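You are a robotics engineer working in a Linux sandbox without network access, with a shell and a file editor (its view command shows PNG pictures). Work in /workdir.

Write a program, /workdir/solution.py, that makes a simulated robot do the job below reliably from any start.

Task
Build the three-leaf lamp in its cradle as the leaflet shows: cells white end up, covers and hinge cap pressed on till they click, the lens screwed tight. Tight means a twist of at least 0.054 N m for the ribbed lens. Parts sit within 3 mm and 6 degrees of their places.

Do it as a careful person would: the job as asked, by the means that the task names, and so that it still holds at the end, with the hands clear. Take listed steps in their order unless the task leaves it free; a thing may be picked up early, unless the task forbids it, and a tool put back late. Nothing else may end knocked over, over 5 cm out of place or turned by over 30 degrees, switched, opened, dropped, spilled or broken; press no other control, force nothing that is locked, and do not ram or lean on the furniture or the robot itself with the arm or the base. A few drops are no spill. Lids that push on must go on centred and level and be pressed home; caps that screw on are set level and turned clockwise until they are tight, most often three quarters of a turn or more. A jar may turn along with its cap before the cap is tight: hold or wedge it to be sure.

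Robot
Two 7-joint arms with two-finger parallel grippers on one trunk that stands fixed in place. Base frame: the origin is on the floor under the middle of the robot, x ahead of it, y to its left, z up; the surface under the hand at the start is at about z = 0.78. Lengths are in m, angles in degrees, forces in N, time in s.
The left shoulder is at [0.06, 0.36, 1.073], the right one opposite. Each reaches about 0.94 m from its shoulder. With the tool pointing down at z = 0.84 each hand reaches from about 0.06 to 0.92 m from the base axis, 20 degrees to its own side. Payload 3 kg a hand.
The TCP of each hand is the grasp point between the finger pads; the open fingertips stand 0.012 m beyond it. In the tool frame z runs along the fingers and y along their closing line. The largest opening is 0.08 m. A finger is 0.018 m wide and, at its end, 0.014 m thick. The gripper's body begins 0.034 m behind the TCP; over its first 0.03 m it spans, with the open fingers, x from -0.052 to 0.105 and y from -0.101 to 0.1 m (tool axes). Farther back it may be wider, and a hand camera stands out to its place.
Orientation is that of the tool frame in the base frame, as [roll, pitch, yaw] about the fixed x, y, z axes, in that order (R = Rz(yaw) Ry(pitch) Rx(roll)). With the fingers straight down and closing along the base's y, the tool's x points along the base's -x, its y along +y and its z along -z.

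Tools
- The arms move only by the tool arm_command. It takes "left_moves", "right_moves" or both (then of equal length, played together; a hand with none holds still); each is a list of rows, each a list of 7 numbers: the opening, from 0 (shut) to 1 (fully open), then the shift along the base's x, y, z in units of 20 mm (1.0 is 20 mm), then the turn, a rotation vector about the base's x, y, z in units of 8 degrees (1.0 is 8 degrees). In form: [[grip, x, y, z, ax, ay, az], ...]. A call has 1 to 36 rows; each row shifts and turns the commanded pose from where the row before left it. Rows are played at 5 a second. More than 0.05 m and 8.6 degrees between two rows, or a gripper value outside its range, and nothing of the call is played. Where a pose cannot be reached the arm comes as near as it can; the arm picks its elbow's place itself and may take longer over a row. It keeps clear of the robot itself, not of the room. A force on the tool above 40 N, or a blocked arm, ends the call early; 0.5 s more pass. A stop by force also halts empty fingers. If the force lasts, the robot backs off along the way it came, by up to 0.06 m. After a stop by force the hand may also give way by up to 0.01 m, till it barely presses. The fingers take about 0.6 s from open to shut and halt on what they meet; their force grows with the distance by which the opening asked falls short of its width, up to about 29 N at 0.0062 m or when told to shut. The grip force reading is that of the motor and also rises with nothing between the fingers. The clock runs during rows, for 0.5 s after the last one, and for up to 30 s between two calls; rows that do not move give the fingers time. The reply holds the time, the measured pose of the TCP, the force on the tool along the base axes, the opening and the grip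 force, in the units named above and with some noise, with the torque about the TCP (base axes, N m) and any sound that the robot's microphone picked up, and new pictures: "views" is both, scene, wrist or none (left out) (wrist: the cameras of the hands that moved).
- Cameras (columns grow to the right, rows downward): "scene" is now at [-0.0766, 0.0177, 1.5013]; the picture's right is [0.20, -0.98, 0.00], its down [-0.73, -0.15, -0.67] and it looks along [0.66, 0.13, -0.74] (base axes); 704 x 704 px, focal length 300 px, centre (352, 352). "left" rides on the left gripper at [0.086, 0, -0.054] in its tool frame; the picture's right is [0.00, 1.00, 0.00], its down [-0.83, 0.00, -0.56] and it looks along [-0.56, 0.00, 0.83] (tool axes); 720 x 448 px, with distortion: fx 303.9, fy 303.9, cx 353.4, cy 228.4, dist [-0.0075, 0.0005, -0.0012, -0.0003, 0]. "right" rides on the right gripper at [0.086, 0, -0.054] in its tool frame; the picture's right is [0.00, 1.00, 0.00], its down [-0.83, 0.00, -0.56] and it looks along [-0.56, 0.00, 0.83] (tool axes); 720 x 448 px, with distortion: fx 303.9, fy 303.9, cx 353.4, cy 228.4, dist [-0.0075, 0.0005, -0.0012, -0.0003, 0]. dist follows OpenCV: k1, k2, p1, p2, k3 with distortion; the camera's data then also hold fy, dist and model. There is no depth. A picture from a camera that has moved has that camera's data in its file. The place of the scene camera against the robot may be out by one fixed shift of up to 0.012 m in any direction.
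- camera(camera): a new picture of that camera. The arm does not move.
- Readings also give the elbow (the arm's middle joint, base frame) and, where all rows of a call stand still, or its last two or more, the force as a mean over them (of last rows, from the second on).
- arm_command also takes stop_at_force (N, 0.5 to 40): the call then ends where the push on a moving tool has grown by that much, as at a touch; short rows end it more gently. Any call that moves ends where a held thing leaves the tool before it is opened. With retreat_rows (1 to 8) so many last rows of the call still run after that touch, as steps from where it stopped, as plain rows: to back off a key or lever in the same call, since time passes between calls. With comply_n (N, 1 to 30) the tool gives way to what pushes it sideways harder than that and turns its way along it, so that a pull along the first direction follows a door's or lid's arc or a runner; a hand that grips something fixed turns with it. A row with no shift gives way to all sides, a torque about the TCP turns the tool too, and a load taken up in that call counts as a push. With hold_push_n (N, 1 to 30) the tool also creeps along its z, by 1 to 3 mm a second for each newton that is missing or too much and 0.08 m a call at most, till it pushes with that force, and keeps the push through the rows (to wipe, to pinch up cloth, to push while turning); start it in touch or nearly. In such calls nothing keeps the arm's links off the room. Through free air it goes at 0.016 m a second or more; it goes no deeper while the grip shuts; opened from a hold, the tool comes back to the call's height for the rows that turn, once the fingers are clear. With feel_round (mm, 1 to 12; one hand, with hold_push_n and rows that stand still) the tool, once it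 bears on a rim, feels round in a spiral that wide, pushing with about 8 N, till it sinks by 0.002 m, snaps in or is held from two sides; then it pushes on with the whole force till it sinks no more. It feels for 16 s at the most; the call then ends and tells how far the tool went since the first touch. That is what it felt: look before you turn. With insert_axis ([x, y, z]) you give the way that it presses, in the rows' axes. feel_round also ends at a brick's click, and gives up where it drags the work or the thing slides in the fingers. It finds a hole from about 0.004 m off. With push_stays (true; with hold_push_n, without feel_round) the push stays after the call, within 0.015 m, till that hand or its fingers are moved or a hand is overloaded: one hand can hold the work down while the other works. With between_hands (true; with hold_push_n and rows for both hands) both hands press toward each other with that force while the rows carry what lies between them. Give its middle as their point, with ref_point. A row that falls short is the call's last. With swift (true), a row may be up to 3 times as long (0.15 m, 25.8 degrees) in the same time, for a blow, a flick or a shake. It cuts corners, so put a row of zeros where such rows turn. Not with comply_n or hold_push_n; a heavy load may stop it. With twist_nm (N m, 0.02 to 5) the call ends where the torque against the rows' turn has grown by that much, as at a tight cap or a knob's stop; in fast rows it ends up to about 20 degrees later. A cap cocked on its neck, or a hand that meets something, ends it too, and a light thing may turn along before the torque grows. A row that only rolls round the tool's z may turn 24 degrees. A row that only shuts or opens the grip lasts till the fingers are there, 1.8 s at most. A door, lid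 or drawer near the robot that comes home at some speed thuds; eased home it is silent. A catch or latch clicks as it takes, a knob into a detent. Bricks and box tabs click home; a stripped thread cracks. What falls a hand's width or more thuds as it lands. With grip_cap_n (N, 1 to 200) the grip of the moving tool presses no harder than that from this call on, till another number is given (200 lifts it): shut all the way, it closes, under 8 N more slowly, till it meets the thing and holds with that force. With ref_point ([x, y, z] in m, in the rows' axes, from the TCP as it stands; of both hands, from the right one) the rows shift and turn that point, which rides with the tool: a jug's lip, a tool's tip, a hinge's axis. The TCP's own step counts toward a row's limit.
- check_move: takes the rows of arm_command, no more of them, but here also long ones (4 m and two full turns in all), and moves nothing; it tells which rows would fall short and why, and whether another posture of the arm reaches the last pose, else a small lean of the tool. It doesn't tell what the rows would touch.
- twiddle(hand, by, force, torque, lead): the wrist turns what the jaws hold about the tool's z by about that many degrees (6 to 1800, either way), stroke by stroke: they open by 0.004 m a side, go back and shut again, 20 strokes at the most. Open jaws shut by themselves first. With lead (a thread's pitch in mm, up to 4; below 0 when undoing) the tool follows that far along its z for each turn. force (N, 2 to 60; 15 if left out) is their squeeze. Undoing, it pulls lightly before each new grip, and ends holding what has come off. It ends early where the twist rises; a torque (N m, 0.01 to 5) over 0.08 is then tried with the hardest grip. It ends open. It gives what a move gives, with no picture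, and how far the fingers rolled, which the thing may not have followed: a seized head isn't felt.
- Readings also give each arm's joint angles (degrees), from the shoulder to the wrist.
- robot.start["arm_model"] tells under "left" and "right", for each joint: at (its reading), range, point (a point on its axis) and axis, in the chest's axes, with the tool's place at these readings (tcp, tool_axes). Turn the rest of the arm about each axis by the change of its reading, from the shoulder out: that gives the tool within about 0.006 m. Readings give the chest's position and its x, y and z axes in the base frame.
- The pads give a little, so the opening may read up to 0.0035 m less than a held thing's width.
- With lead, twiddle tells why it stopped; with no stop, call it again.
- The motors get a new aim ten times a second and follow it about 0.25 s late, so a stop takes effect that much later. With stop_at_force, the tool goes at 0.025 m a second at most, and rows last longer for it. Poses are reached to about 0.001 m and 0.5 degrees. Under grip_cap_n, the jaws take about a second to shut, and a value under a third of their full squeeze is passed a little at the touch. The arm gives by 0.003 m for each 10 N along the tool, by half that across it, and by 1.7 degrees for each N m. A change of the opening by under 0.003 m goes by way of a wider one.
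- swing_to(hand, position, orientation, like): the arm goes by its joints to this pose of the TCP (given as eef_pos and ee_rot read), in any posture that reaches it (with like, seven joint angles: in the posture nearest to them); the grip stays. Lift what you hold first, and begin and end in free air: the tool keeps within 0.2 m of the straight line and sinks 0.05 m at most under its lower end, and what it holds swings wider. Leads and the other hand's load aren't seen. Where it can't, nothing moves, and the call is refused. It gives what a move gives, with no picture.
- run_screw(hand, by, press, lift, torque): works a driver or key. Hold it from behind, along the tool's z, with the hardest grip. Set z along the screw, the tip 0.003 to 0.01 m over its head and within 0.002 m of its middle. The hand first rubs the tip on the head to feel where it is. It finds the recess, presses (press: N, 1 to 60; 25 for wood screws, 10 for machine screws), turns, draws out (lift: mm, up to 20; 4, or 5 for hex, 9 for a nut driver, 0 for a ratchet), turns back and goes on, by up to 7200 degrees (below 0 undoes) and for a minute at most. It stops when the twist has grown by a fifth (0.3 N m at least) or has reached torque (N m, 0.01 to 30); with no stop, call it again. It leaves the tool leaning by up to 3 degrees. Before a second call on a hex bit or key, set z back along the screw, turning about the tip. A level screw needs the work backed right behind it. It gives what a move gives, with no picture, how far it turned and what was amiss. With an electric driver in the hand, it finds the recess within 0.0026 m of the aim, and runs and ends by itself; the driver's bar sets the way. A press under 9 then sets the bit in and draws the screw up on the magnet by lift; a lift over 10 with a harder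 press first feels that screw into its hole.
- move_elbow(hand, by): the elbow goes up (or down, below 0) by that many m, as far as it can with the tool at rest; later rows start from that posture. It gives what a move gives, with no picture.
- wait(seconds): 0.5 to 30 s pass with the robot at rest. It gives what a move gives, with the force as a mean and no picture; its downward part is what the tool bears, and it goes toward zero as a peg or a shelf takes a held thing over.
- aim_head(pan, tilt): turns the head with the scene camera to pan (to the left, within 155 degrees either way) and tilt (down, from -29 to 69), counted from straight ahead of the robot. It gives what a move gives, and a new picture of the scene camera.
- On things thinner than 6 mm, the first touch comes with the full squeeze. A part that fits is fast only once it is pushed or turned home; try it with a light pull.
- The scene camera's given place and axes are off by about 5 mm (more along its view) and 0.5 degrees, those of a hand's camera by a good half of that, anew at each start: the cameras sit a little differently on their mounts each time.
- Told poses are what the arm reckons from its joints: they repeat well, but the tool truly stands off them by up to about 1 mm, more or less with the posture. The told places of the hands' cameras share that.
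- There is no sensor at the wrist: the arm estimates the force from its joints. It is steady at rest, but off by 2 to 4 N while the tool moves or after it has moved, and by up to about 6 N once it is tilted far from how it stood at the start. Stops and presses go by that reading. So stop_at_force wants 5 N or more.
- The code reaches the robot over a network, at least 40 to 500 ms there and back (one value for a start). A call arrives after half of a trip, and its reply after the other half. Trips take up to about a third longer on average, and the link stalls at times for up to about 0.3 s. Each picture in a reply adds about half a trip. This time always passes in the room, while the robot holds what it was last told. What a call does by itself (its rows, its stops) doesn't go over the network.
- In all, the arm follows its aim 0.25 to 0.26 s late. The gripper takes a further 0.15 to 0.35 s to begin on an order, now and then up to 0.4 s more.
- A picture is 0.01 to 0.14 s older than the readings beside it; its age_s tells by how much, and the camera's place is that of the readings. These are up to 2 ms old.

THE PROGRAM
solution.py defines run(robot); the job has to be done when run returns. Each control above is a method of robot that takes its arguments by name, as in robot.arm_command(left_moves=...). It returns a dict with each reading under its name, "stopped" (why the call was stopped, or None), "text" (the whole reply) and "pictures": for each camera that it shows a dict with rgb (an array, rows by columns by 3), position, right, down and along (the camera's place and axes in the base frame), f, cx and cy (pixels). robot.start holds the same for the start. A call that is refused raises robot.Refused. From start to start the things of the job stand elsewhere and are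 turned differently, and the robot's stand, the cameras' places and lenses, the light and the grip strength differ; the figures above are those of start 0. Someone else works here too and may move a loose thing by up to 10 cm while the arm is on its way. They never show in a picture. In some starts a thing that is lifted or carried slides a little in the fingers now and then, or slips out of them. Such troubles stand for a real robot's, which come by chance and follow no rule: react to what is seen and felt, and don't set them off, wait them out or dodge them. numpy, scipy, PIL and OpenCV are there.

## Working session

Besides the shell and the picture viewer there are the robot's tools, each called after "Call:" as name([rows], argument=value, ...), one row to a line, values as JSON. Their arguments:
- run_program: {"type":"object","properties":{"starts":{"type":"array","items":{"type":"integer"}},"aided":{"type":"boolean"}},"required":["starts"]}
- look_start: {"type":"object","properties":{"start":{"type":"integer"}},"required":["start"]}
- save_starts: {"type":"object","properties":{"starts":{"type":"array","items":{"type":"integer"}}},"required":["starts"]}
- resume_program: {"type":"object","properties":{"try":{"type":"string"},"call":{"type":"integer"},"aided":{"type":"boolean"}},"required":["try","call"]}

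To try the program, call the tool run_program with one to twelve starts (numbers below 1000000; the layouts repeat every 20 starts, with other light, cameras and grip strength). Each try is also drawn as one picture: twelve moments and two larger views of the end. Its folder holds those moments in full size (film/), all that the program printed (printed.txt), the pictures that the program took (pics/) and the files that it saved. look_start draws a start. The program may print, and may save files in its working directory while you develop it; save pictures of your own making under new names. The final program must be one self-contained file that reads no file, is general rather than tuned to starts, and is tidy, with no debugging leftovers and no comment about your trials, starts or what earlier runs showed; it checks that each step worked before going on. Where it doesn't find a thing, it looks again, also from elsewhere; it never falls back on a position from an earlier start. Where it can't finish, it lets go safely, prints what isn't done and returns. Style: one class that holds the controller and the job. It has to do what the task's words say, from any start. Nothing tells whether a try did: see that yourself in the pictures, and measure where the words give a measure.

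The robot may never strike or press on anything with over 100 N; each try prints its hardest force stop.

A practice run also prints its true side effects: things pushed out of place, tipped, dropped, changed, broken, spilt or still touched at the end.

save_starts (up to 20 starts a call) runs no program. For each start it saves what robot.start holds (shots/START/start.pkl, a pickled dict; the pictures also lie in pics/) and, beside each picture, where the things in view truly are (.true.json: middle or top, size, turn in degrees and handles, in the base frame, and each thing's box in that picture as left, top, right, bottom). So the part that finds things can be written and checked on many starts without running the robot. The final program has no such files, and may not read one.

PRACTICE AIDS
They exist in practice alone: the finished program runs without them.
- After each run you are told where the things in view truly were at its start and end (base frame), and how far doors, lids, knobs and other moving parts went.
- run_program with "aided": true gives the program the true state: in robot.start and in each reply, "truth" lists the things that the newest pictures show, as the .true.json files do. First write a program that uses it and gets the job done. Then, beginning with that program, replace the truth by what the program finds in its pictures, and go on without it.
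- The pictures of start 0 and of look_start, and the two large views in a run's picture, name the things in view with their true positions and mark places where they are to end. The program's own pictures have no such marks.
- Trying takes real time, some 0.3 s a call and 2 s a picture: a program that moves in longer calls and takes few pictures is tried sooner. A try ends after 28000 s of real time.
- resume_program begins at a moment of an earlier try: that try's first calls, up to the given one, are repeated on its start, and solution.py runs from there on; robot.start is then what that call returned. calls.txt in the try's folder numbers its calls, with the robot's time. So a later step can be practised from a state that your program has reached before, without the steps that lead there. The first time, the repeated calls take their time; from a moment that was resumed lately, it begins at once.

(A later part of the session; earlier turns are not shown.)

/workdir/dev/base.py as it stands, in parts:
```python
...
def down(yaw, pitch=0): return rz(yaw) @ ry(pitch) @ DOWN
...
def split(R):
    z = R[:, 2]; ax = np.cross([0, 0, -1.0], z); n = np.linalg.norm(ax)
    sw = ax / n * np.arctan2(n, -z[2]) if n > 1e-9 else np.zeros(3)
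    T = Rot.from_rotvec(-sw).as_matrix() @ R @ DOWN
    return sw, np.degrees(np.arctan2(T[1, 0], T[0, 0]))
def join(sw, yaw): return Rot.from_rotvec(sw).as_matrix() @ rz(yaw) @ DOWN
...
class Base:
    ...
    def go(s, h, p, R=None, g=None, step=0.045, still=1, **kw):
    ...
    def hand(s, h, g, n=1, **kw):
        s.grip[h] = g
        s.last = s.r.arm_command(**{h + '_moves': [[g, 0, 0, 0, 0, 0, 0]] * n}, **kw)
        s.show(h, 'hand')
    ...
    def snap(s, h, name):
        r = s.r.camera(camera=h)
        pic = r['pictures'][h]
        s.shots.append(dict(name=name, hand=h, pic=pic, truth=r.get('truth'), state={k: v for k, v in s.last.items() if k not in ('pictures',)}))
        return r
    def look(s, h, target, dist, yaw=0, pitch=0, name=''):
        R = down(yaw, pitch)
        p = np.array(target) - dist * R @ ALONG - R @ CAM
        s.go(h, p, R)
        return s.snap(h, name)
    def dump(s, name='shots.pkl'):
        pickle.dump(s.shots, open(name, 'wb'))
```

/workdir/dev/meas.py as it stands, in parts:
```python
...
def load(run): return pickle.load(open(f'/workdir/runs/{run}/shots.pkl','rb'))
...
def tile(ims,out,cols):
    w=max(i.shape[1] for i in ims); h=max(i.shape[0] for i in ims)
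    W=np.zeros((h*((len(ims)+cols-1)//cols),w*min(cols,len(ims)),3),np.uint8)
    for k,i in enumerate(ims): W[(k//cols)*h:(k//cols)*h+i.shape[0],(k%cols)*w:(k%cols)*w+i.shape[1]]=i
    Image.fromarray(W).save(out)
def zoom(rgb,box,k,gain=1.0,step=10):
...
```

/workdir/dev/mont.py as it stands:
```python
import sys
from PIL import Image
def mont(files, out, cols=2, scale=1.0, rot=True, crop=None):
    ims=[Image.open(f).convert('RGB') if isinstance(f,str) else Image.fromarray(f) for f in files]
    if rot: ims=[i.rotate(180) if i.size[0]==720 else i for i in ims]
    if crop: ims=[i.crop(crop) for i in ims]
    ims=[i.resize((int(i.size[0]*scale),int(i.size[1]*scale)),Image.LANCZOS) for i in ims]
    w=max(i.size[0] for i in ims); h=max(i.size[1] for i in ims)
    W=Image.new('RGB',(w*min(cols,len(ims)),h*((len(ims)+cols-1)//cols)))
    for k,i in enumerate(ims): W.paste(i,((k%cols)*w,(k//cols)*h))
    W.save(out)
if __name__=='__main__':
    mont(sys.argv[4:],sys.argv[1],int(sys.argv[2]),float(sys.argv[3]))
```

View /workdir/start0/pics/000_scene.png

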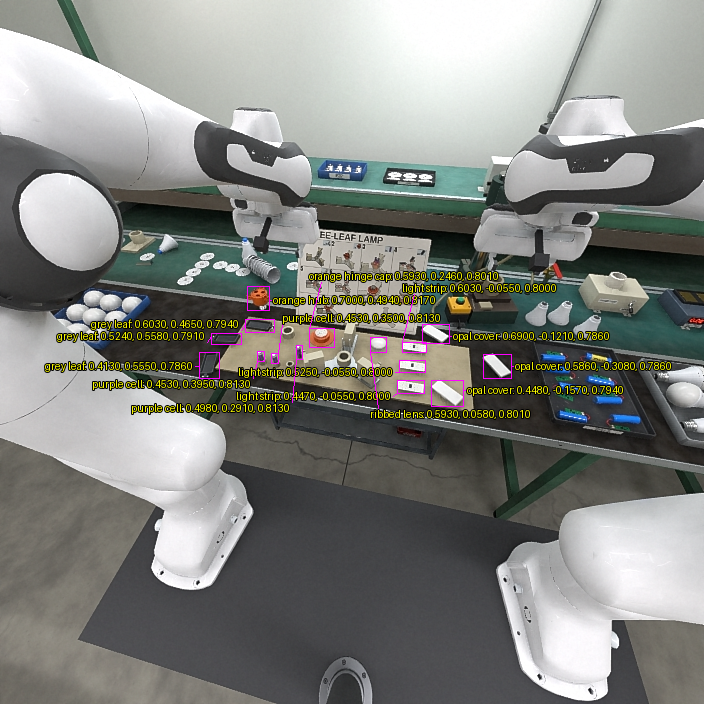

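```bash
cd /workdir; cat dev/sh.py; python3 - <<'E'
import pickle,glob
for r in sorted(glob.glob('runs/*/shots.pkl')):
    S=pickle.load(open(r,'rb'))
    print(r,len(S),[ (i,s['name']) for i,s in enumerate(S)])
S=pickle.load(open('shots/0/start.pkl','rb'))
print(S.keys())
print(S['arm_model'])
print({k:(v if k!='rgb' else v.shape) for k,v in S['pictures']['left'].items()})
E
cat shots/0/pics/000_scene.true.json | head -c 5000
```

```text
import sys,pickle,numpy as np
sys.path.insert(0,'/workdir/dev')
from mont import mont
S=pickle.load(open(sys.argv[1]+'/shots.pkl','rb'))
if len(sys.argv)==2:
    for i,s in enumerate(S): print(i,s['name'],s['hand'],s['state']['time_s'])
else:
    mont([S[int(i)]['pic']['rgb'] for i in sys.argv[5:]],sys.argv[2],int(sys.argv[3]),float(sys.argv[4]))
runs/002_start0/shots.pkl 20 [(0, 'leaflet'), (1, 'leaflet'), (2, 'leaflet'), (3, 'leaflet'), (4, 'cradle'), (5, 'cradle'), (6, 'cradle'), (7, 'cradle'), (8, 'cradle'), (9, 'hub'), (10, 'hub'), (11, 'hub'), (12, 'leaf'), (13, 'leaf'), (14, 'cap'), (15, 'cells'), (16, 'strip'), (17, 'strip'), (18, 'lens'), (19, 'cover')]
runs/003_start0/shots.pkl 26 [(0, 'cradle'), (1, 'cradle'), (2, 'cradle'), (3, 'cradle'), (4, 'cradle'), (5, 'cradle'), (6, 'hub'), (7, 'hub'), (8, 'hub'), (9, 'hub'), (10, 'hub'), (11, 'hub'), (12, 'hub'), (13, 'leaf'), (14, 'leaf'), (15, 'leaf'), (16, 'leaf'), (17, 'cap'), (18, 'cells'), (19, 'cells'), (20, 'strip'), (21, 'strip'), (22, 'lens'), (23, 'lens'), (24, 'cover'), (25, 'cover')]
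runs/004_start12/shots.pkl 29 [(0, 'cradle'), (1, 'cradle'), (2, 'cradle'), (3, 'cradle'), (4, 'cradle'), (5, 'cradle'), (6, 'cradle'), (7, 'cradle'), (8, 'cradle'), (9, 'cradle'), (10, 'cradle'), (11, 'cradle'), (12, 'cradle'), (13, 'cradle'), (14, 'hub'), (15, 'hub'), (16, 'hub'), (17, 'hub'), (18, 'cap'), (19, 'pre'), (20, 'pre'), (21, 'held'), (22, 'held'), (23, 'side'), (24, 'side'), (25, 'side'), (26, 'side'), (27, 'side'), (28, 'side')]
runs/005_start12/shots.pkl 23 [(0, 'held hub'), (1, 'over hub'), (2, 'done hub'), (3, 'held cell'), (4, 'over cell'), (5, 'done cell'), (6, 'held cell'), (7, 'over cell'), (8, 'done cell'), (9, 'held cell'), (10, 'over cell'), (11, 'done cell'), (12, 'held leaf'), (13, 'over leaf'), (14, 'done leaf'), (15, 'held leaf'), (16, 'over leaf'), (17, 'done leaf'), (18, 'held leaf'), (19, 'over leaf'), (20, 'done leaf'), (21, 'all'), (22, 'all')]
runs/007_start12/shots.pkl 12 [(0, 'x'), (1, 'x'), (2, 'held strip'), (3, 'over strip'), (4, 'done strip'), (5, 'held strip'), (6, 'over strip'), (7, 'done strip'), (8, 'held strip'), (9, 'over strip'), (10, 'done strip'), (11, 'all')]
runs/008_start12/shots.pkl 9 [(0, 'held strip'), (1, 'over strip'), (2, 'done strip'), (3, 'held cover'), (4, 'side'), (5, 'side'), (6, 'over cover'), (7, 'x'), (8, 'x')]
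runs/009_start12/shots.pkl 7 [(0, 'held cover'), (1, 'over cover'), (2, 'x'), (3, 'x'), (4, 'x'), (5, 'cap'), (6, 'cap')]
runs/010_start12/shots.pkl 13 [(0, 'held'), (1, 'held'), (2, 'side'), (3, 'side'), (4, 'over cap'), (5, 'x'), (6, 'x'), (7, 'lens'), (8, 'held lens'), (9, 'side'), (10, 'side'), (11, 'over lens'), (12, 'x')]
runs/011_start12/shots.pkl 6 [(0, 'x'), (1, 'x'), (2, 'x'), (3, 'x'), (4, 'x'), (5, 'x')]
dict_keys(['stopped', 'text', 'time_s', 'left_eef_pos', 'left_ee_rot', 'left_ft_force', 'left_ft_torque', 'left_width', 'left_finger_force', 'left_joint angles', 'left_elbow', 'right_eef_pos', 'right_ee_rot', 'right_ft_force', 'right_ft_torque', 'right_width', 'right_finger_force', 'right_joint angles', 'right_elbow', 'chest position', 'chest axes', 'head pan, tilt', 'pictures', 'arm_model'])
{'left': {'at': [0.46, -6.04, 3.34, 120.86, 0.38, 65.17, 3.64], 'range': [[-164.0, 164.0], [-99.0, 99.0], [-164.0, 164.0], [6.0, 174.0], [-164.0, 164.0], [-33.0, 179.0], [-209.0, 119.0]], 'point': [[0.06, 0.36, 0.0], [0.06, 0.36, 0.0], [0.0267, 0.3603, 0.3142], [0.1086, 0.3548, 0.3229], [0.4909, 0.33, 0.2365], [0.4909, 0.33, 0.2365], [0.5788, 0.3245, 0.1295]], 'axis': [[0.0, 0.0, -1.0], [0.0081, 1.0, 0.0], [0.1053, -0.0008, -0.9944], [0.066, 0.9978, 0.0061], [-0.9057, 0.0573, 0.4199], [0.0632, 0.998, 0.0001], [0.0, -0.0001, 1.0]], 'slides': [False, False, False, False, False, False, False], 'tcp': [0.5788, 0.3245, 0.0295], 'tool_axes': [[-1.0, -0.0003, 0.0], [-0.0003, 1.0, 0.0001], [0.0, 0.0001, -1.0]]}, 'right': {'at': [10.03, -7.63, 4.76, 117.5, 0.68, 70.11, 14.58], 'range': [[-164.0, 164.0], [-99.0, 99.0], [-164.0, 164.0], [6.0, 174.0], [-164.0, 164.0], [-33.0, 179.0], [-209.0, 119.0]], 'point': [[0.06, -0.36, 0.0], [0.06, -0.36, 0.0], [0.0187, -0.3673, 0.3132], [0.0977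, -0.3464, 0.3241], [0.4742, -0.2479, 0.271], [0.4742, -0.2479, 0.271], [0.5594, -0.2258, 0.164]], 'axis': [[0.0, 0.0, 1.0], [-0.1742, 0.9847, 0.0], [-0.1307, -0.0231, 0.9911], [-0.2546, 0.967, -0.011], [0.9103, 0.2358, -0.3402], [-0.2507, 0.9681, 0.0002], [-0.0001, 0.0002, -1.0]], 'slides': [False, False, False, False, False, False, False], 'tcp': [0.5594, -0.2258, 0.064], 'tool_axes': [[-1.0, 0.0011, 0.0001], [0.0011, 1.0, 0.0002], [-0.0001, 0.0002, -1.0]]}}
{'position': array([0.4928, 0.3247, 1.1569]), 'right': array([1.0e-04, 1.0e+00, 1.9e-03]), 'down': array([ 0.8263, -0.0012,  0.5632]), 'along': array([ 0.5632,  0.0016, -0.8263]), 'f': 303.9, 'cx': 353.4, 'cy': 228.4, 'fy': 303.9, 'dist': array([-0.0075,  0.0005, -0.0012, -0.0003,  0.    ]), 'model': 'radial', 'age_s': 0.044, 'rgb': (448, 720, 3)}
{"time_s": 0.0, "things": [{"name": "orange hub", "centre": [0.7, 0.494, 0.817], "size": [0.079, 0.07, 0.075], "yaw": 157.0, "tilt": 0, "foot_top_z": [0.78, 0.855], "box": [247, 286, 269, 310]}, {"name": "purple cell", "centre": [0.453, 0.395, 0.813], "size": [0.014, 0.014, 0.05], "yaw": -90.0, "tilt": 0, "foot_top_z": [0.788, 0.838], "box": [257, 351, 264, 361]}, {"name": "grey leaf", "centre": [0.413, 0.555, 0.786], "size": [0.097, 0.04, 0.013], "yaw": 17.0, "tilt": 0, "foot_top_z": [0.78, 0.793], "box": [199, 352, 219, 378]}, {"name": "light strip", "centre": [0.447, -0.055, 0.8], "size": [0.074, 0.03, 0.005], "yaw": -90.0, "tilt": 0, "foot_top_z": [0.797, 0.802], "box": [397, 380, 424, 393]}, {"name": "purple cell", "centre": [0.453, 0.35, 0.813], "size": [0.014, 0.014, 0.05], "yaw": -90.0, "tilt": 0, "foot_top_z": [0.788, 0.838], "box": [271, 353, 278, 363]}, {"name": "grey leaf", "centre": [0.524, 0.558, 0.791], "size": [0.097, 0.04, 0.013], "yaw": -87.0, "tilt": 7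, "foot_top_z": [0.778, 0.804], "box": [211, 333, 241, 344]}, {"name": "light strip", "centre": [0.525, -0.055, 0.8], "size": [0.074, 0.03, 0.005], "yaw": -90.0, "tilt": 0, "foot_top_z": [0.797, 0.802], "box": [399, 360, 425, 372]}, {"name": "purple cell", "centre": [0.498, 0.291, 0.813], "size": [0.014, 0.014, 0.05], "yaw": -51.0, "tilt": 0, "foot_top_z": [0.788, 0.838], "box": [296, 345, 302, 359]}, {"name": "grey leaf", "centre": [0.603, 0.465, 0.794], "size": [0.097, 0.04, 0.013], "yaw": 90.0, "tilt": 0, "foot_top_z": [0.788, 0.801], "box": [245, 319, 274, 332]}, {"name": "light strip", "centre": [0.603, -0.055, 0.8], "size": [0.074, 0.03, 0.005], "yaw": -90.0, "tilt": 0, "foot_top_z": [0.797, 0.802], "box": [402, 342, 426, 352]}, {"name": "opal cover", "centre": [0.69, -0.121, 0.786], "size": [0.084, 0.04, 0.013], "yaw": 56.0, "tilt": 0, "foot_top_z": [0.78, 0.793], "box": [422, 324, 449, 343]}, {"name": "opal cover", "centre": [0.448, -0.157, 0.794], "size": [0.084, 0.04, 0.013], "yaw": 54.0, "tilt": 0, "foot_top_z": [0.788, 0.801], "box": [431, 380, 463, 406]}, {"name": "opal cover", "centre": [0.586, -0.308, 0.786], "size": [0.084, 0.04, 0.013], "yaw": 34.0, "tilt": 0, "foot_top_z": [0.78, 0.793], "box": [483, 354, 511, 378]}, {"name": "orange hinge cap", "centre": [0.593, 0.246, 0.801], "size": [0.082, 0.082, 0.026], "yaw": -90.0, "tilt": 0, "foot_top_z": [0.788, 0.814], "box": [309, 328, 334, 347]}, {"name": "ribbed lens", "centre": [0.593, 0.058, 0.801], "size": [0.051, 0.051, 0.026], "yaw": -90.0, "tilt": 0, "foot_top_z": [0.788, 0.814], "box": [370, 337, 386, 352]}, {"name": "press ram", "centre": [0.876, -0.296, 1.079], "moves": "slides", "axis": [0.0, 0.0, -1.0], "now": 0.0, "shut_open": [0.0, 0.105]}]}
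```

View /workdir/shots/3/pics/000_left.png

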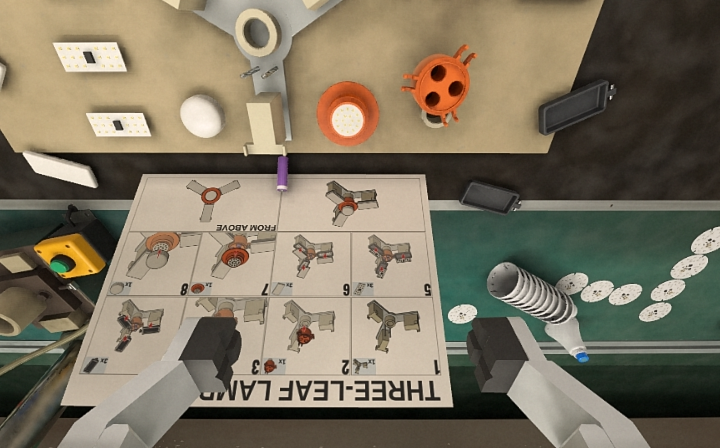

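View /workdir/shots/3/pics/000_right.png

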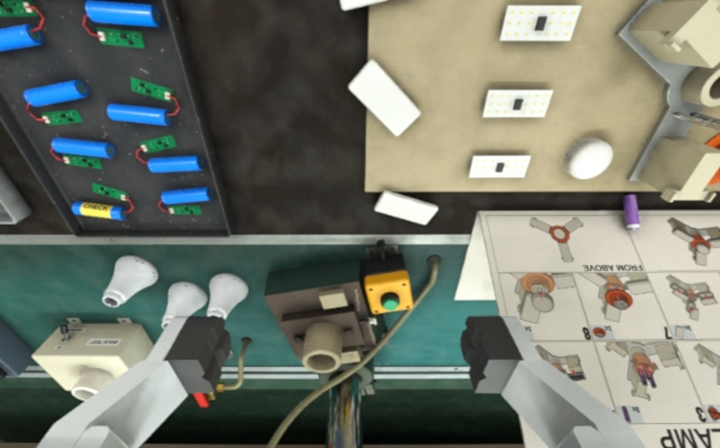

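```bash
cd /workdir; python3 dev/sh.py runs/005_start12 v/a.png 2 1.0 1 2 4 5 13 14; python3 dev/sh.py runs/010_start12 v/b.png 2 1.0 0 4 5 7 11 12; python3 dev/sh.py runs/007_start12 v/c.png 2 1.0 0 2 3 4 9 11
```

```text
(no output)
```

View /workdir/v/a.png

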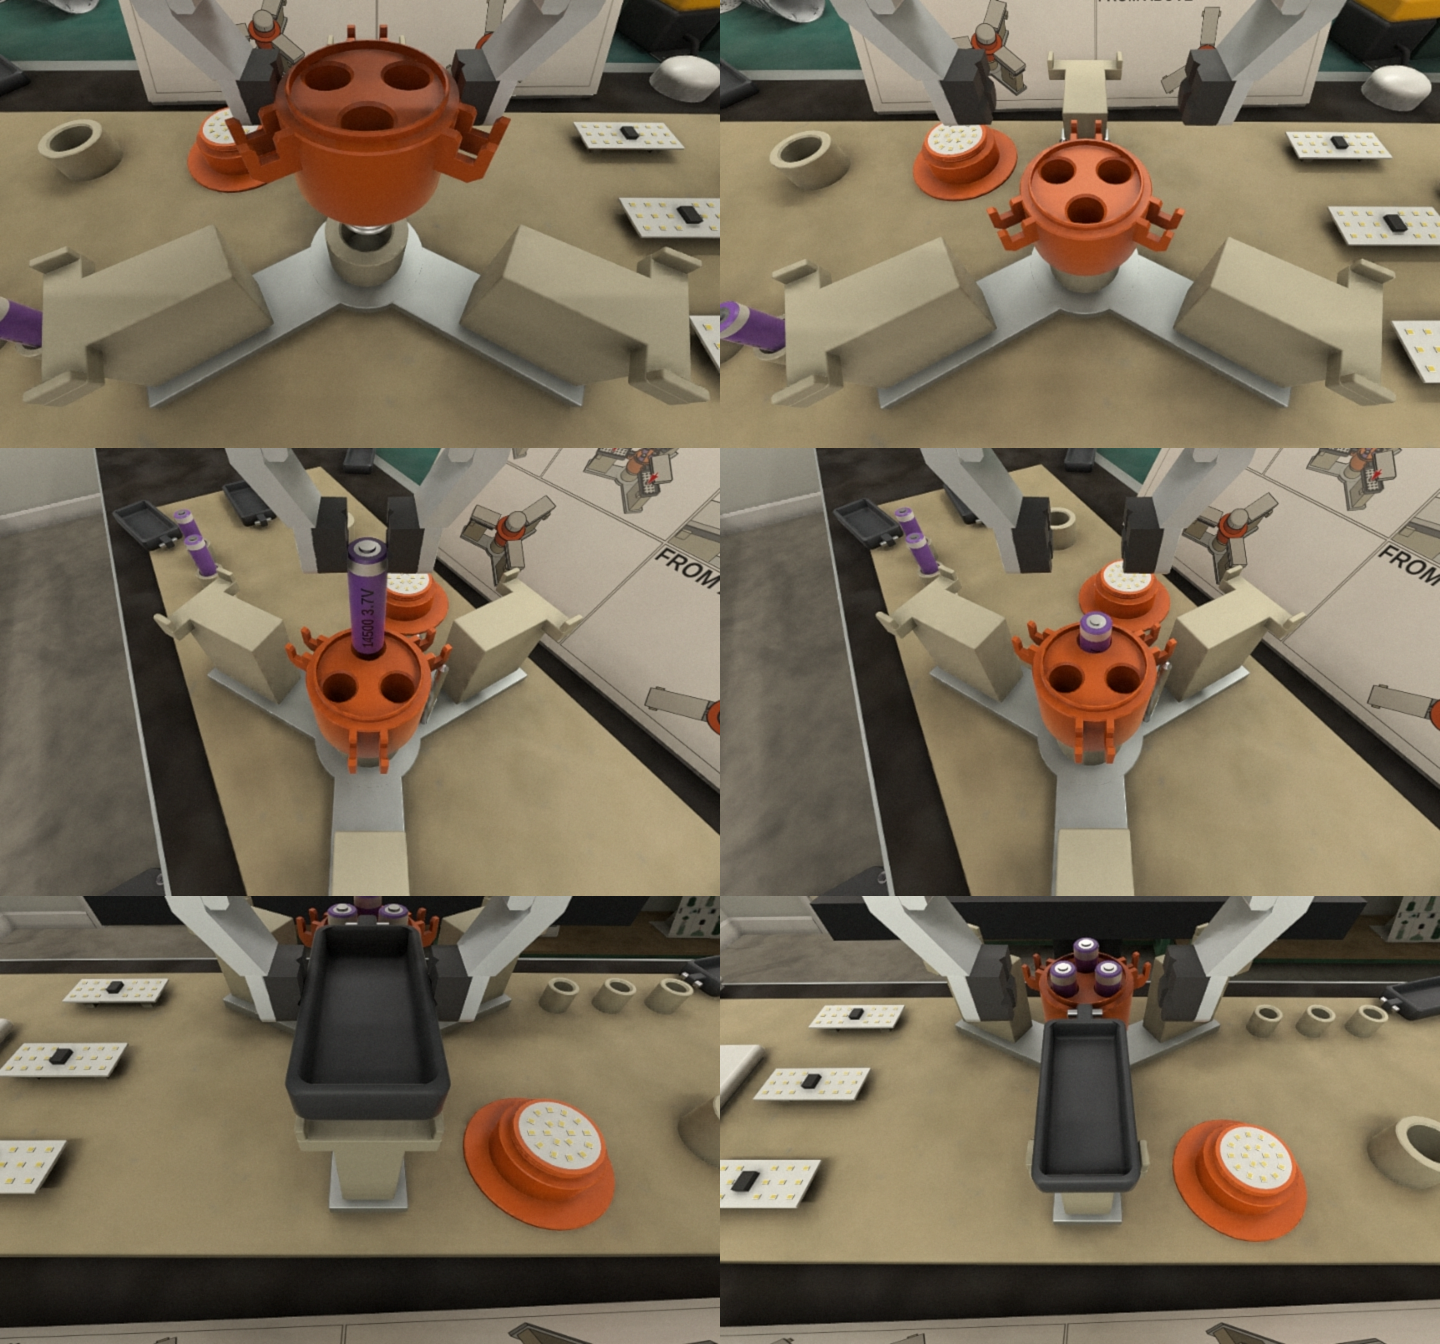

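View /workdir/v/b.png

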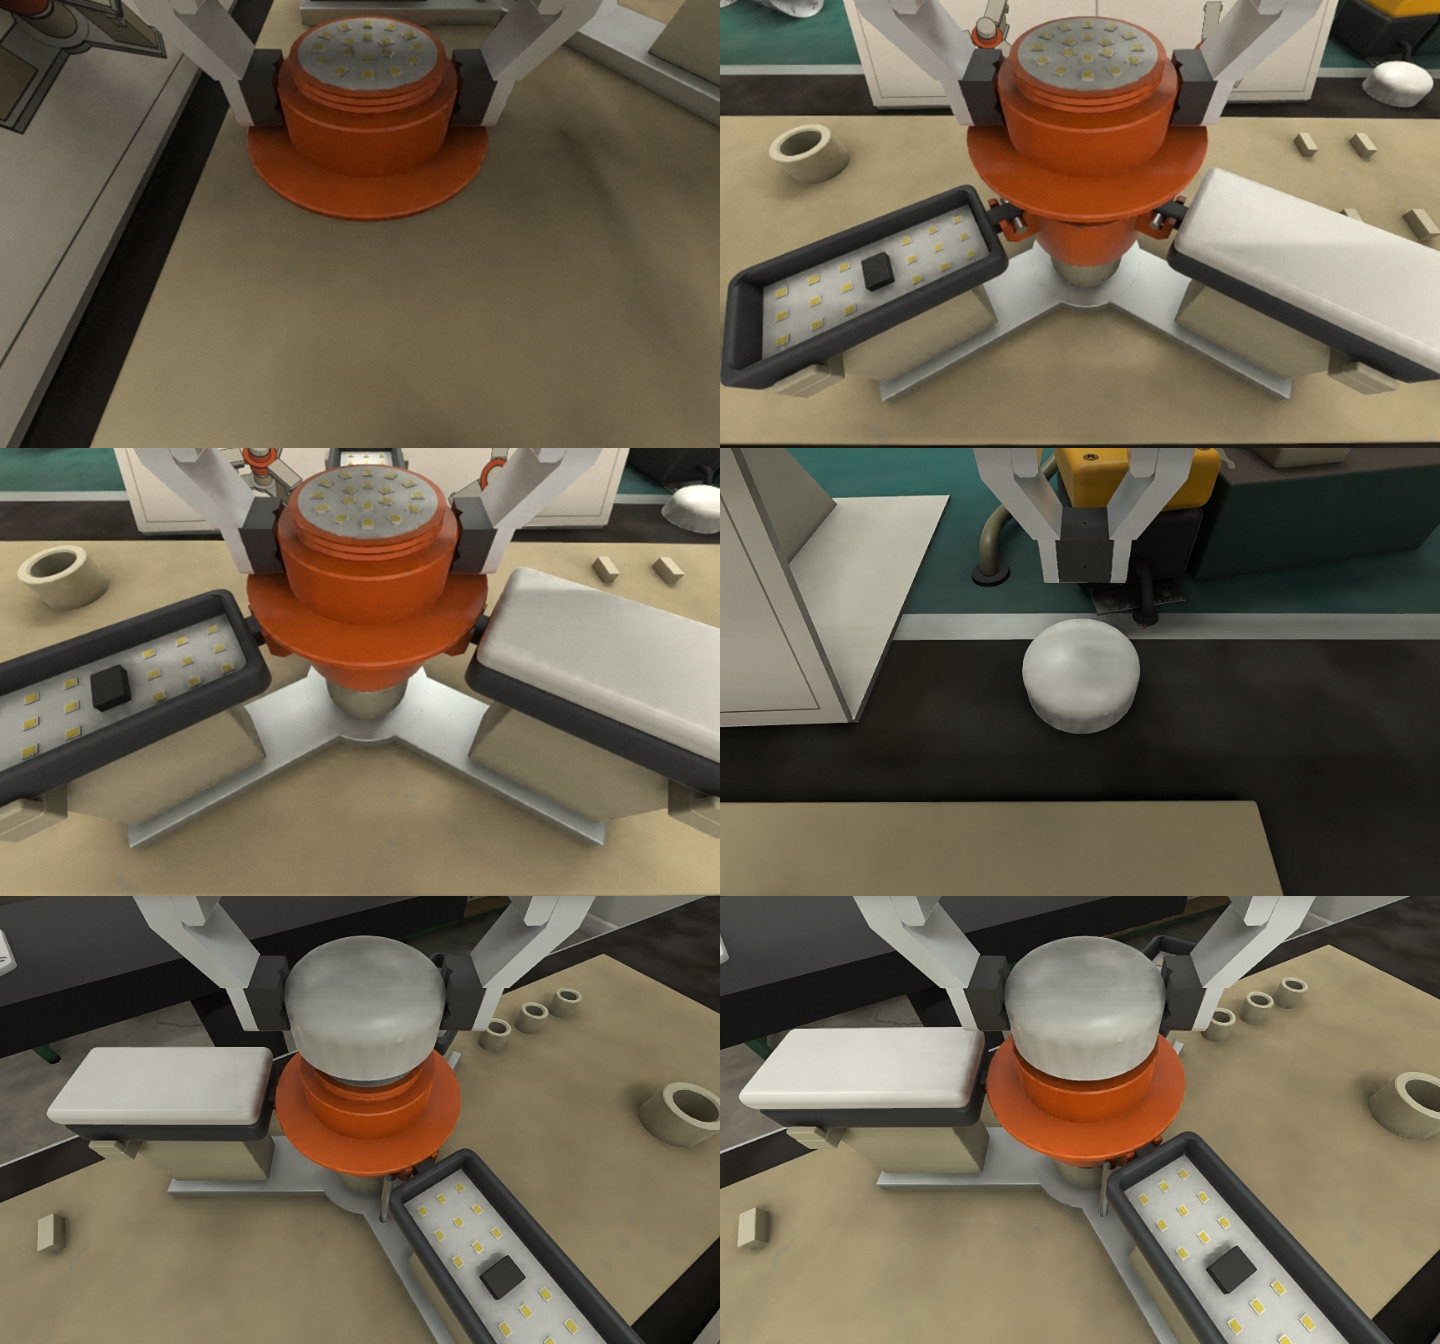

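View /workdir/v/c.png

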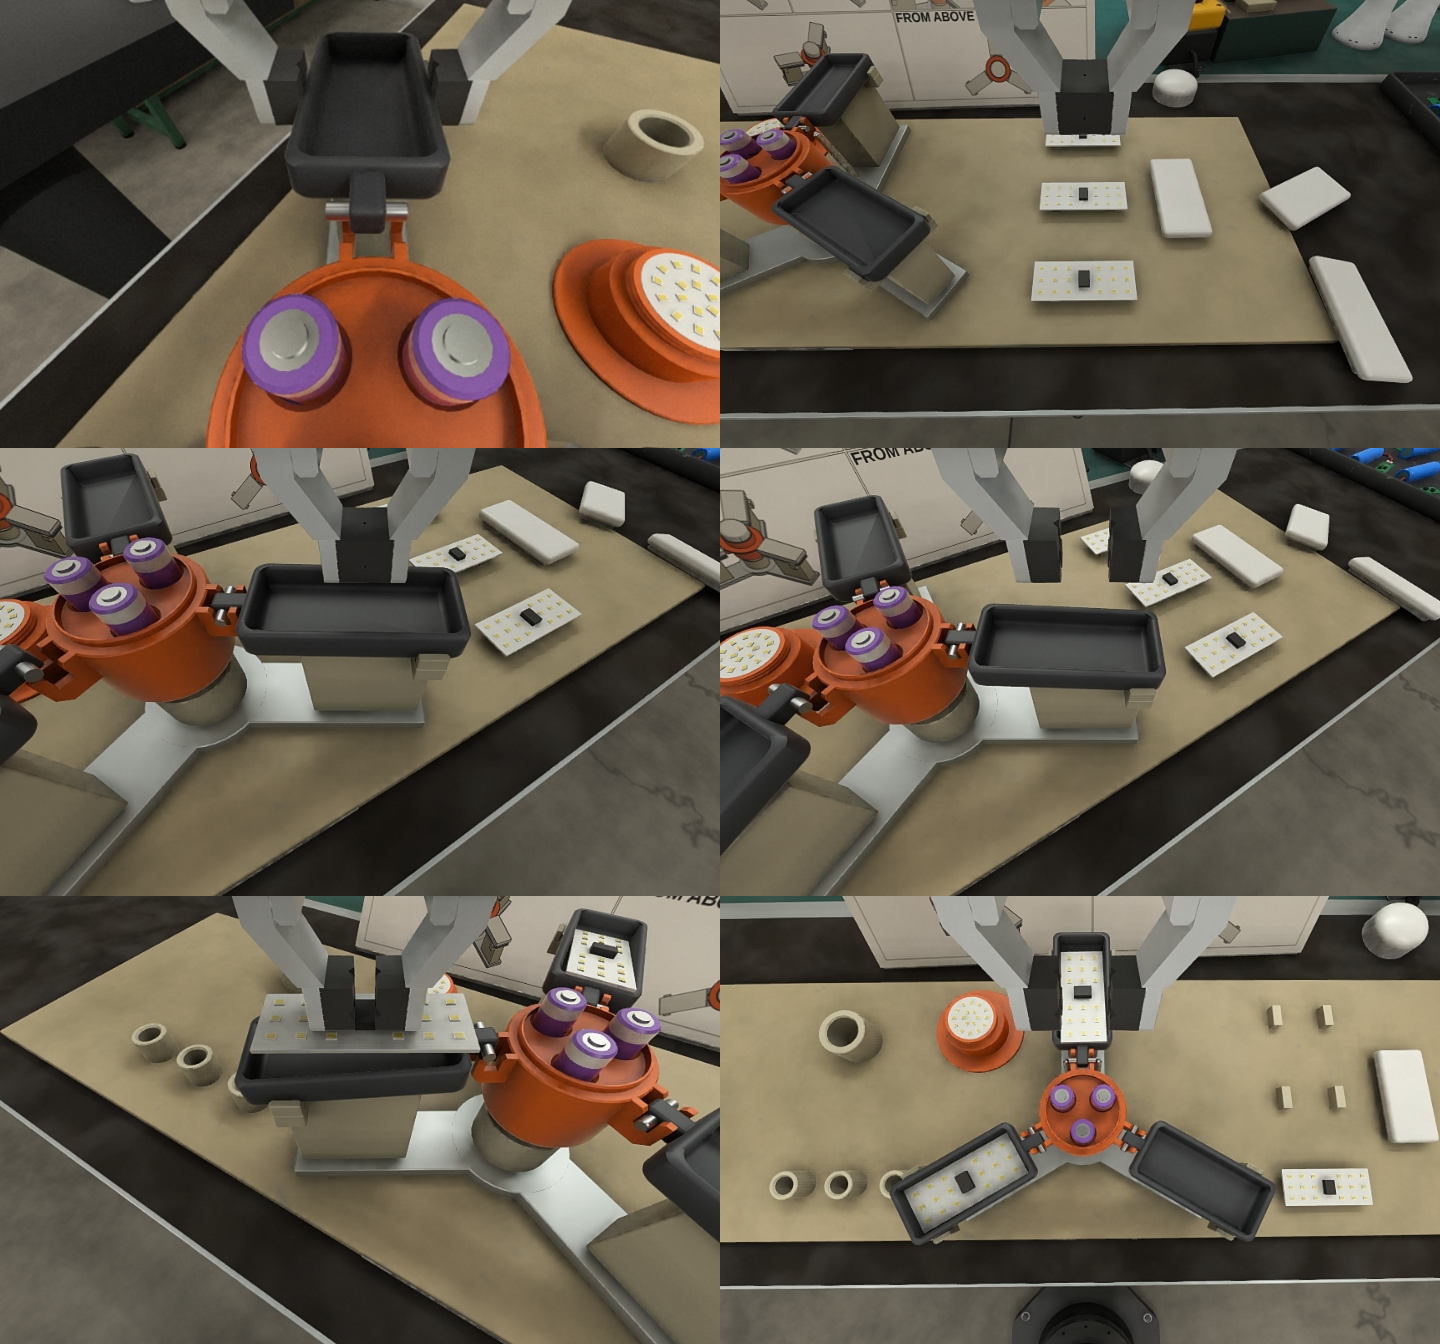

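```bash
cd /workdir; python3 - <<'E'
import sys,pickle,numpy as np
sys.path.insert(0,'dev')
from meas import *
ims=[]
for s,h in [(0,'left'),(12,'left'),(5,'right')]:
    S=pickle.load(open(f'shots/{s}/start.pkl','rb'))
    rgb=S['pictures'][h]['rgb']
    ims+= [zoom(rgb,(110,300,260,448),4,1.5),zoom(rgb,(450,300,600,448),4,1.5)]
tile([ims[0],ims[2],ims[4],ims[1],ims[3],ims[5]],'v/a.png',3)
print(pickle.load(open('dev/cal0.pkl','rb')),pickle.load(open('dev/cal12.pkl','rb')))
import json
rows=[]
for s in range(20):
    T=json.load(open(f'shots/{s}/pics/000_scene.true.json'))['things']
    cap=[t for t in T if 'cap' in t['name']][0]['centre']; S=np.array([cap[0]-0.093,cap[1]-0.096,0])
    seen={}
    for c in ('scene','left','right'):
        for t in json.load(open(f'shots/{s}/pics/000_{c}.true.json'))['things']:
            seen[(t['name'],tuple(t['centre']))]=t
    print(s,S[:2].round(2),' '.join('%s(%d,%d%s)'%(k[0].split()[-1],*((np.array(k[1])-S)[:2]*1000).round(),'' if not t.get('tilt') else ',t%d'%t['tilt']) for k,t in sorted(seen.items()) if k[0].split()[-1] in('hub','cell','leaf','cover','lens')))
E
```

```text
{'left': array([ 0.00147866,  0.00266409, -0.00025556,  0.00269725, -0.00097351,
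       -0.00329188]), 'right': array([-0.00271532, -0.00044322, -0.00029995, -0.02187943,  0.02067824,
        0.01290612])} {'left': array([ 0.00056394, -0.00184768, -0.00015098, -0.00072688, -0.00218736,
       -0.0003979 ]), 'right': array([ 0.00063322, -0.00069514,  0.00206833, -0.00433549, -0.00302121,
        0.00517716])}
0 [0.5  0.15] leaf(-87,405) leaf(24,408,t7) leaf(103,315) cover(-52,-307) cover(86,-458) cover(190,-271) hub(200,344) cell(-47,200) cell(-47,245) cell(-2,141) lens(93,-92)
1 [0.65 0.  ] leaf(-16,314) leaf(26,430) leaf(128,320) cover(-86,-321) cover(25,-322) cover(53,-466) hub(89,210) cell(-47,200) cell(-47,245) cell(-23,143) lens(93,-92)
2 [ 0.55 -0.05] leaf(25,315) leaf(103,315) leaf(163,378,t11) cover(-88,-404,t8) cover(25,-322) cover(121,-346) hub(89,210) cell(-39,181) cell(-29,394) cell(-26,138) lens(93,-92)
3 [0.55 0.05] leaf(-53,315) leaf(80,392,t9) leaf(219,320) cover(-91,-370) cover(21,-359) cover(168,-321,t18) hub(46,189) cell(-70,192) cell(-47,245) cell(171,2,t47) lens(93,-92)
4 [ 0.6  -0.05] leaf(-103,365,t13) leaf(57,437) leaf(173,354,t6) cover(-30,-455) cover(114,-301) cover(147,-394,t13) hub(28,210) cell(-47,155) cell(-47,200) cell(37,300) lens(-79,-322)
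5 [0.55 0.05] leaf(-78,386,t8) leaf(25,315) leaf(178,353) cover(-53,-322) cover(25,-322) cover(94,-407,t7) hub(89,210) cell(-47,200) cell(-47,245) cell(-26,154) lens(198,-276)
6 [0.45 0.15] leaf(-34,327) leaf(-25,435) leaf(217,307) cover(-51,-438) cover(43,-306) cover(157,-376,t18) hub(89,210) cell(-47,155) cell(-47,200) cell(-47,245) lens(93,-92)
7 [ 0.55 -0.05] leaf(-73,376) leaf(35,378) leaf(128,382) cover(-91,-321) cover(67,-454) cover(171,-286,t7) hub(89,210) cell(-47,200) cell(-47,245) cell(-15,149) lens(8,-374)
8 [0.55 0.05] leaf(-53,315) leaf(27,354) leaf(151,427) cover(-54,-448) cover(-40,-305) cover(137,-436) hub(213,276) cell(-93,415,t90) cell(-47,155) cell(-47,200) lens(198,-261)
9 [0.65 0.  ] leaf(-63,386,t9) leaf(111,397,t8) leaf(150,314,t8) cover(-53,-322) cover(46,-330) cover(123,-448) hub(89,210) cell(-47,155) cell(-47,200) cell(39,285) lens(93,-92)
10 [ 0.55 -0.05] leaf(-84,386,t10) leaf(25,315) leaf(146,318,t9) cover(-49,-392,t11) cover(46,-393,t9) cover(154,-393,t17) hub(50,204) cell(-47,155) cell(-47,200) cell(70,308) lens(93,-92)
11 [0.5  0.05] leaf(-20,346) leaf(103,315) leaf(197,422) cover(-14,-411,t7) cover(152,-437) cover(172,-307,t7) hub(89,210) cell(-99,456) cell(-47,200) cell(-12,144) lens(93,-92)
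12 [0.6 0. ] leaf(-85,325) leaf(25,315) leaf(214,386) cover(-78,-395,t17) cover(26,-403,t8) cover(26,-288) hub(89,210) cell(-47,155) cell(-47,200) cell(-47,245) lens(199,-317)
13 [0.5 0. ] leaf(-89,288) leaf(2,312) leaf(103,315) cover(-68,-304) cover(50,-368) cover(183,-362,t6) hub(193,359) cell(-47,155) cell(-47,200) cell(-47,245) lens(93,-92)
14 [0.6  0.05] leaf(-86,338) leaf(25,315) leaf(145,363,t9) cover(-68,-346) cover(47,-317) cover(105,-450) hub(89,210) cell(-47,200) cell(-31,261) cell(-28,155) lens(190,-311)
15 [0.65 0.05] leaf(-59,385,t8) leaf(129,335) leaf(209,372) cover(-72,-310) cover(109,-394,t9) cover(141,-288) hub(89,210) cell(-47,155) cell(-47,200) cell(95,435) lens(93,-92)
16 [0.5 0. ] leaf(-53,315) leaf(25,315) leaf(109,387,t8) cover(-81,-358) cover(30,-389,t10) cover(130,-367) hub(89,210) cell(-47,155) cell(-47,200) cell(-31,415,t90) lens(93,-92)
17 [ 0.65 -0.05] leaf(-42,406,t8) leaf(78,442) leaf(215,343) cover(-107,-183,t16) cover(-87,-390,t10) cover(104,-407,t7) hub(-57,277) cell(-47,200) cell(12,320) cell(170,21,t51) lens(93,-92)
18 [0.55 0.15] leaf(-76,378) leaf(25,315) leaf(106,388,t10) cover(-112,-242,t8) cover(-2,-399,t8) cover(90,-401,t8) hub(89,210) cell(-62,233) cell(-47,200) cell(9,141) lens(189,-362)
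19 [ 0.6  -0.05] leaf(-61,373) leaf(25,315) leaf(132,397,t7) cover(-18,-368) cover(111,-306) cover(195,-355) hub(222,276,t90) cell(-47,155) cell(-47,200) cell(-47,245) lens(93,-92)
```

View /workdir/v/a.png

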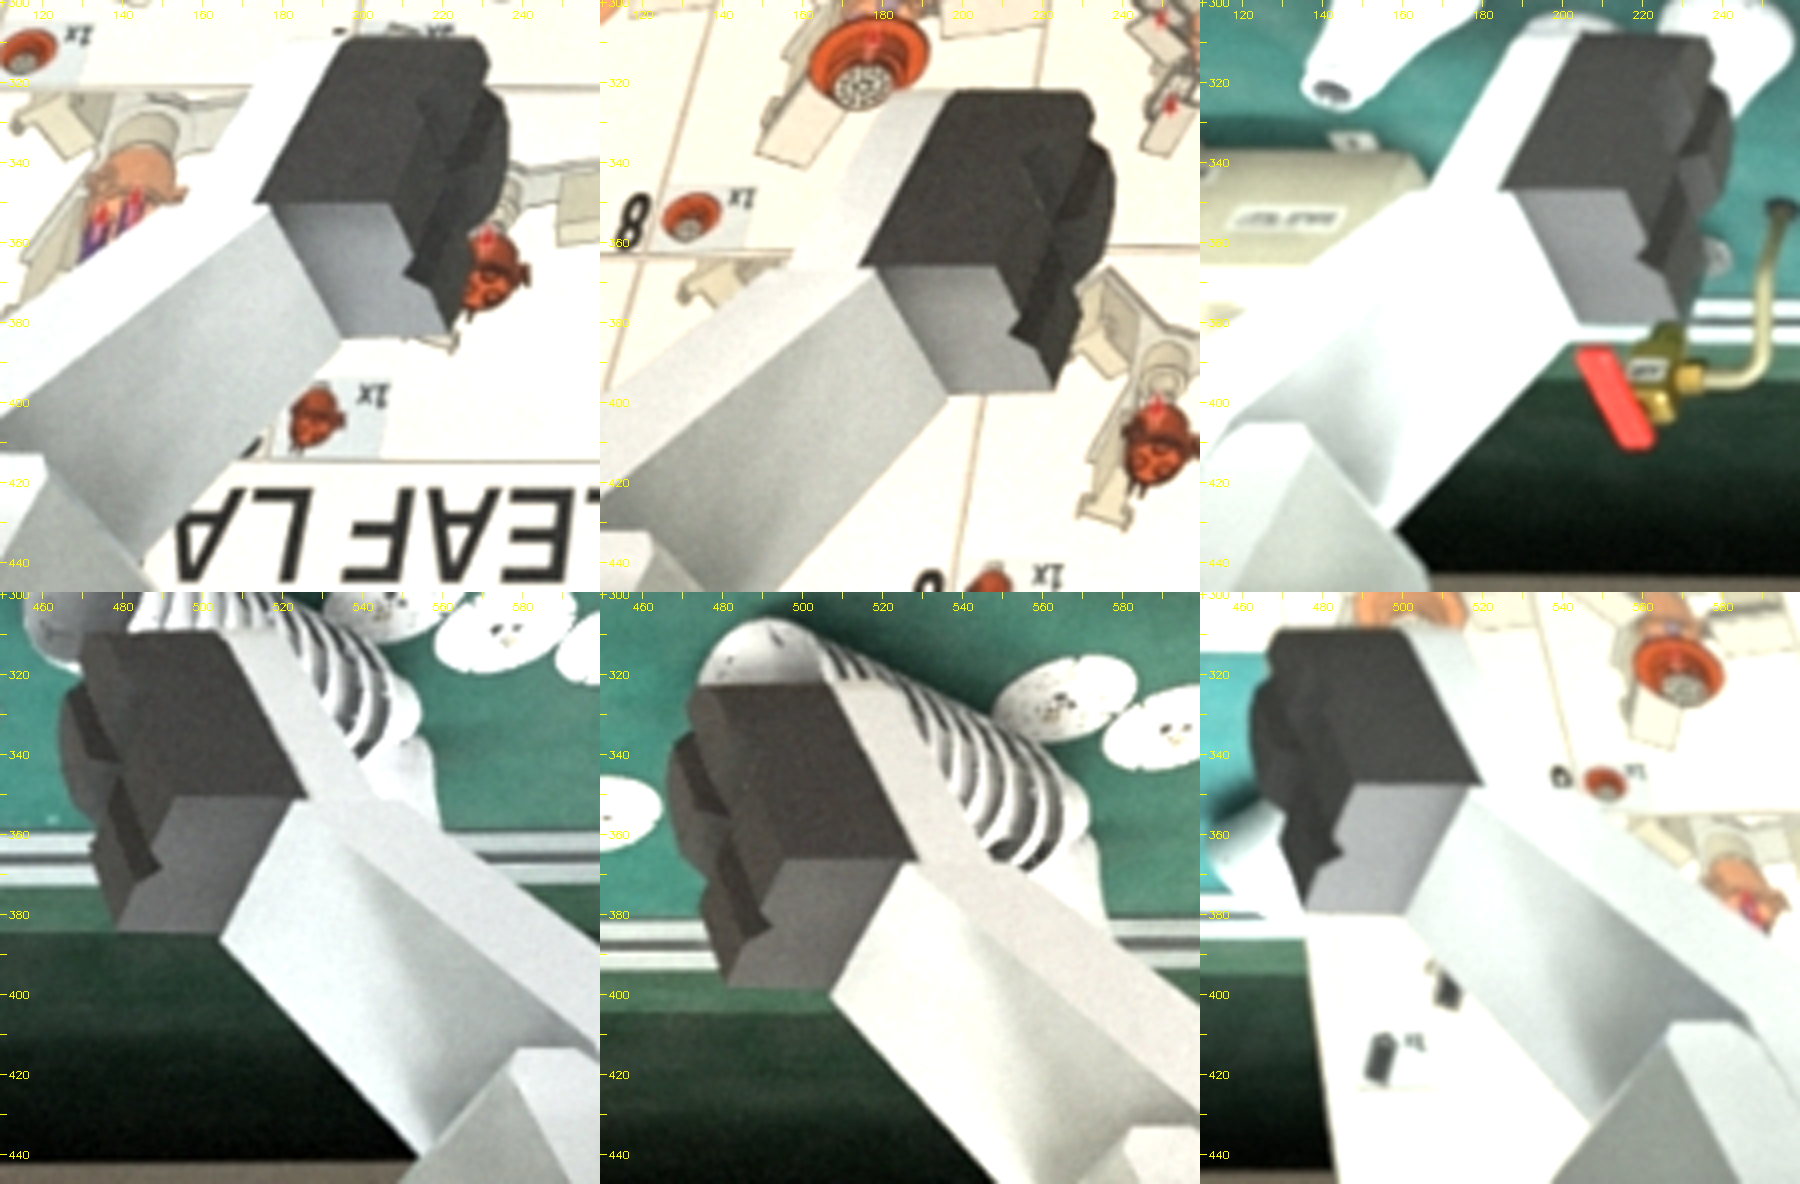

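```bash
cd /workdir; df -h . | tail -1; ls runs/011_start12 runs/011_start12/pics | head -30; du -sh runs; cat > dev/e2.py <<'E'

def run(robot):
    b = Base(robot)
    T = robot.start['truth']
    cap = [t for t in T if 'cap' in t['name']][0]['centre']
    S = np.array([cap[0] - 0.093, cap[1] - 0.096, 0])
    b.shots.append(dict(name='scene', hand='scene', pic=robot.start['pictures']['scene'], truth=T, state={k: v for k, v in robot.start.items() if k != 'pictures'}))
    b.go('right', [0.45, -0.5, 1.12], down(0))
    for h, sg in (('left', 1), ('right', -1)):
        for y in (0.36, 0.14):
            b.go(h, S + [-0.03, sg * y, 1.06], down(0), g=1.0, still=2)
            r = b.snap(h, 'survey')
        for yaw in (0, -60, -120):
            b.look(h, S + [0, 0, 0.82], 0.24, yaw * sg, name='cradle')
        b.look(h, S + [0, 0, 0.82], 0.24, 0, name='cradle')
        for g in (0.5, 0.0, 1.0):
            b.hand(h, g, 2); b.snap(h, 'fingers')
        seen = set()
        for t in T:
            k = t['name'].split()[-1]
            if k not in ('hub', 'cell', 'leaf', 'cover', 'lens', 'strip', 'cap'): continue
            c = np.array(t['centre'])
            if (c[1] > S[1]) != (sg > 0): continue
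            if k in seen and not (t['tilt'] > 20 or c[0] > S[0] + 0.13): continue
            seen.add(k)
            b.look(h, c, 0.24, 0, name=k)
        b.go(h, [0.45, 0.5 * sg, 1.12], down(0))
    for s in b.shots:
        s['pic'] = dict(s['pic'], rgb=cv2.imencode('.png', s['pic']['rgb'])[1])
        s['S'] = S
    b.dump()
E
cat dev/base.py dev/e2.py > solution.py
```

```text
/dev/vda        252G  1.7G   80G   3% /
runs/011_start12:
calls.txt
film
film.png
pics
printed.txt
shots.pkl
solution.py

runs/011_start12/pics:
339_right.json
339_right.png
341_right.json
341_right.png
342_right.json
342_right.png
345_right.json
345_right.png
346_right.json
346_right.png
349_right.json
349_right.png
350_right.json
350_right.png
237M	runs
```

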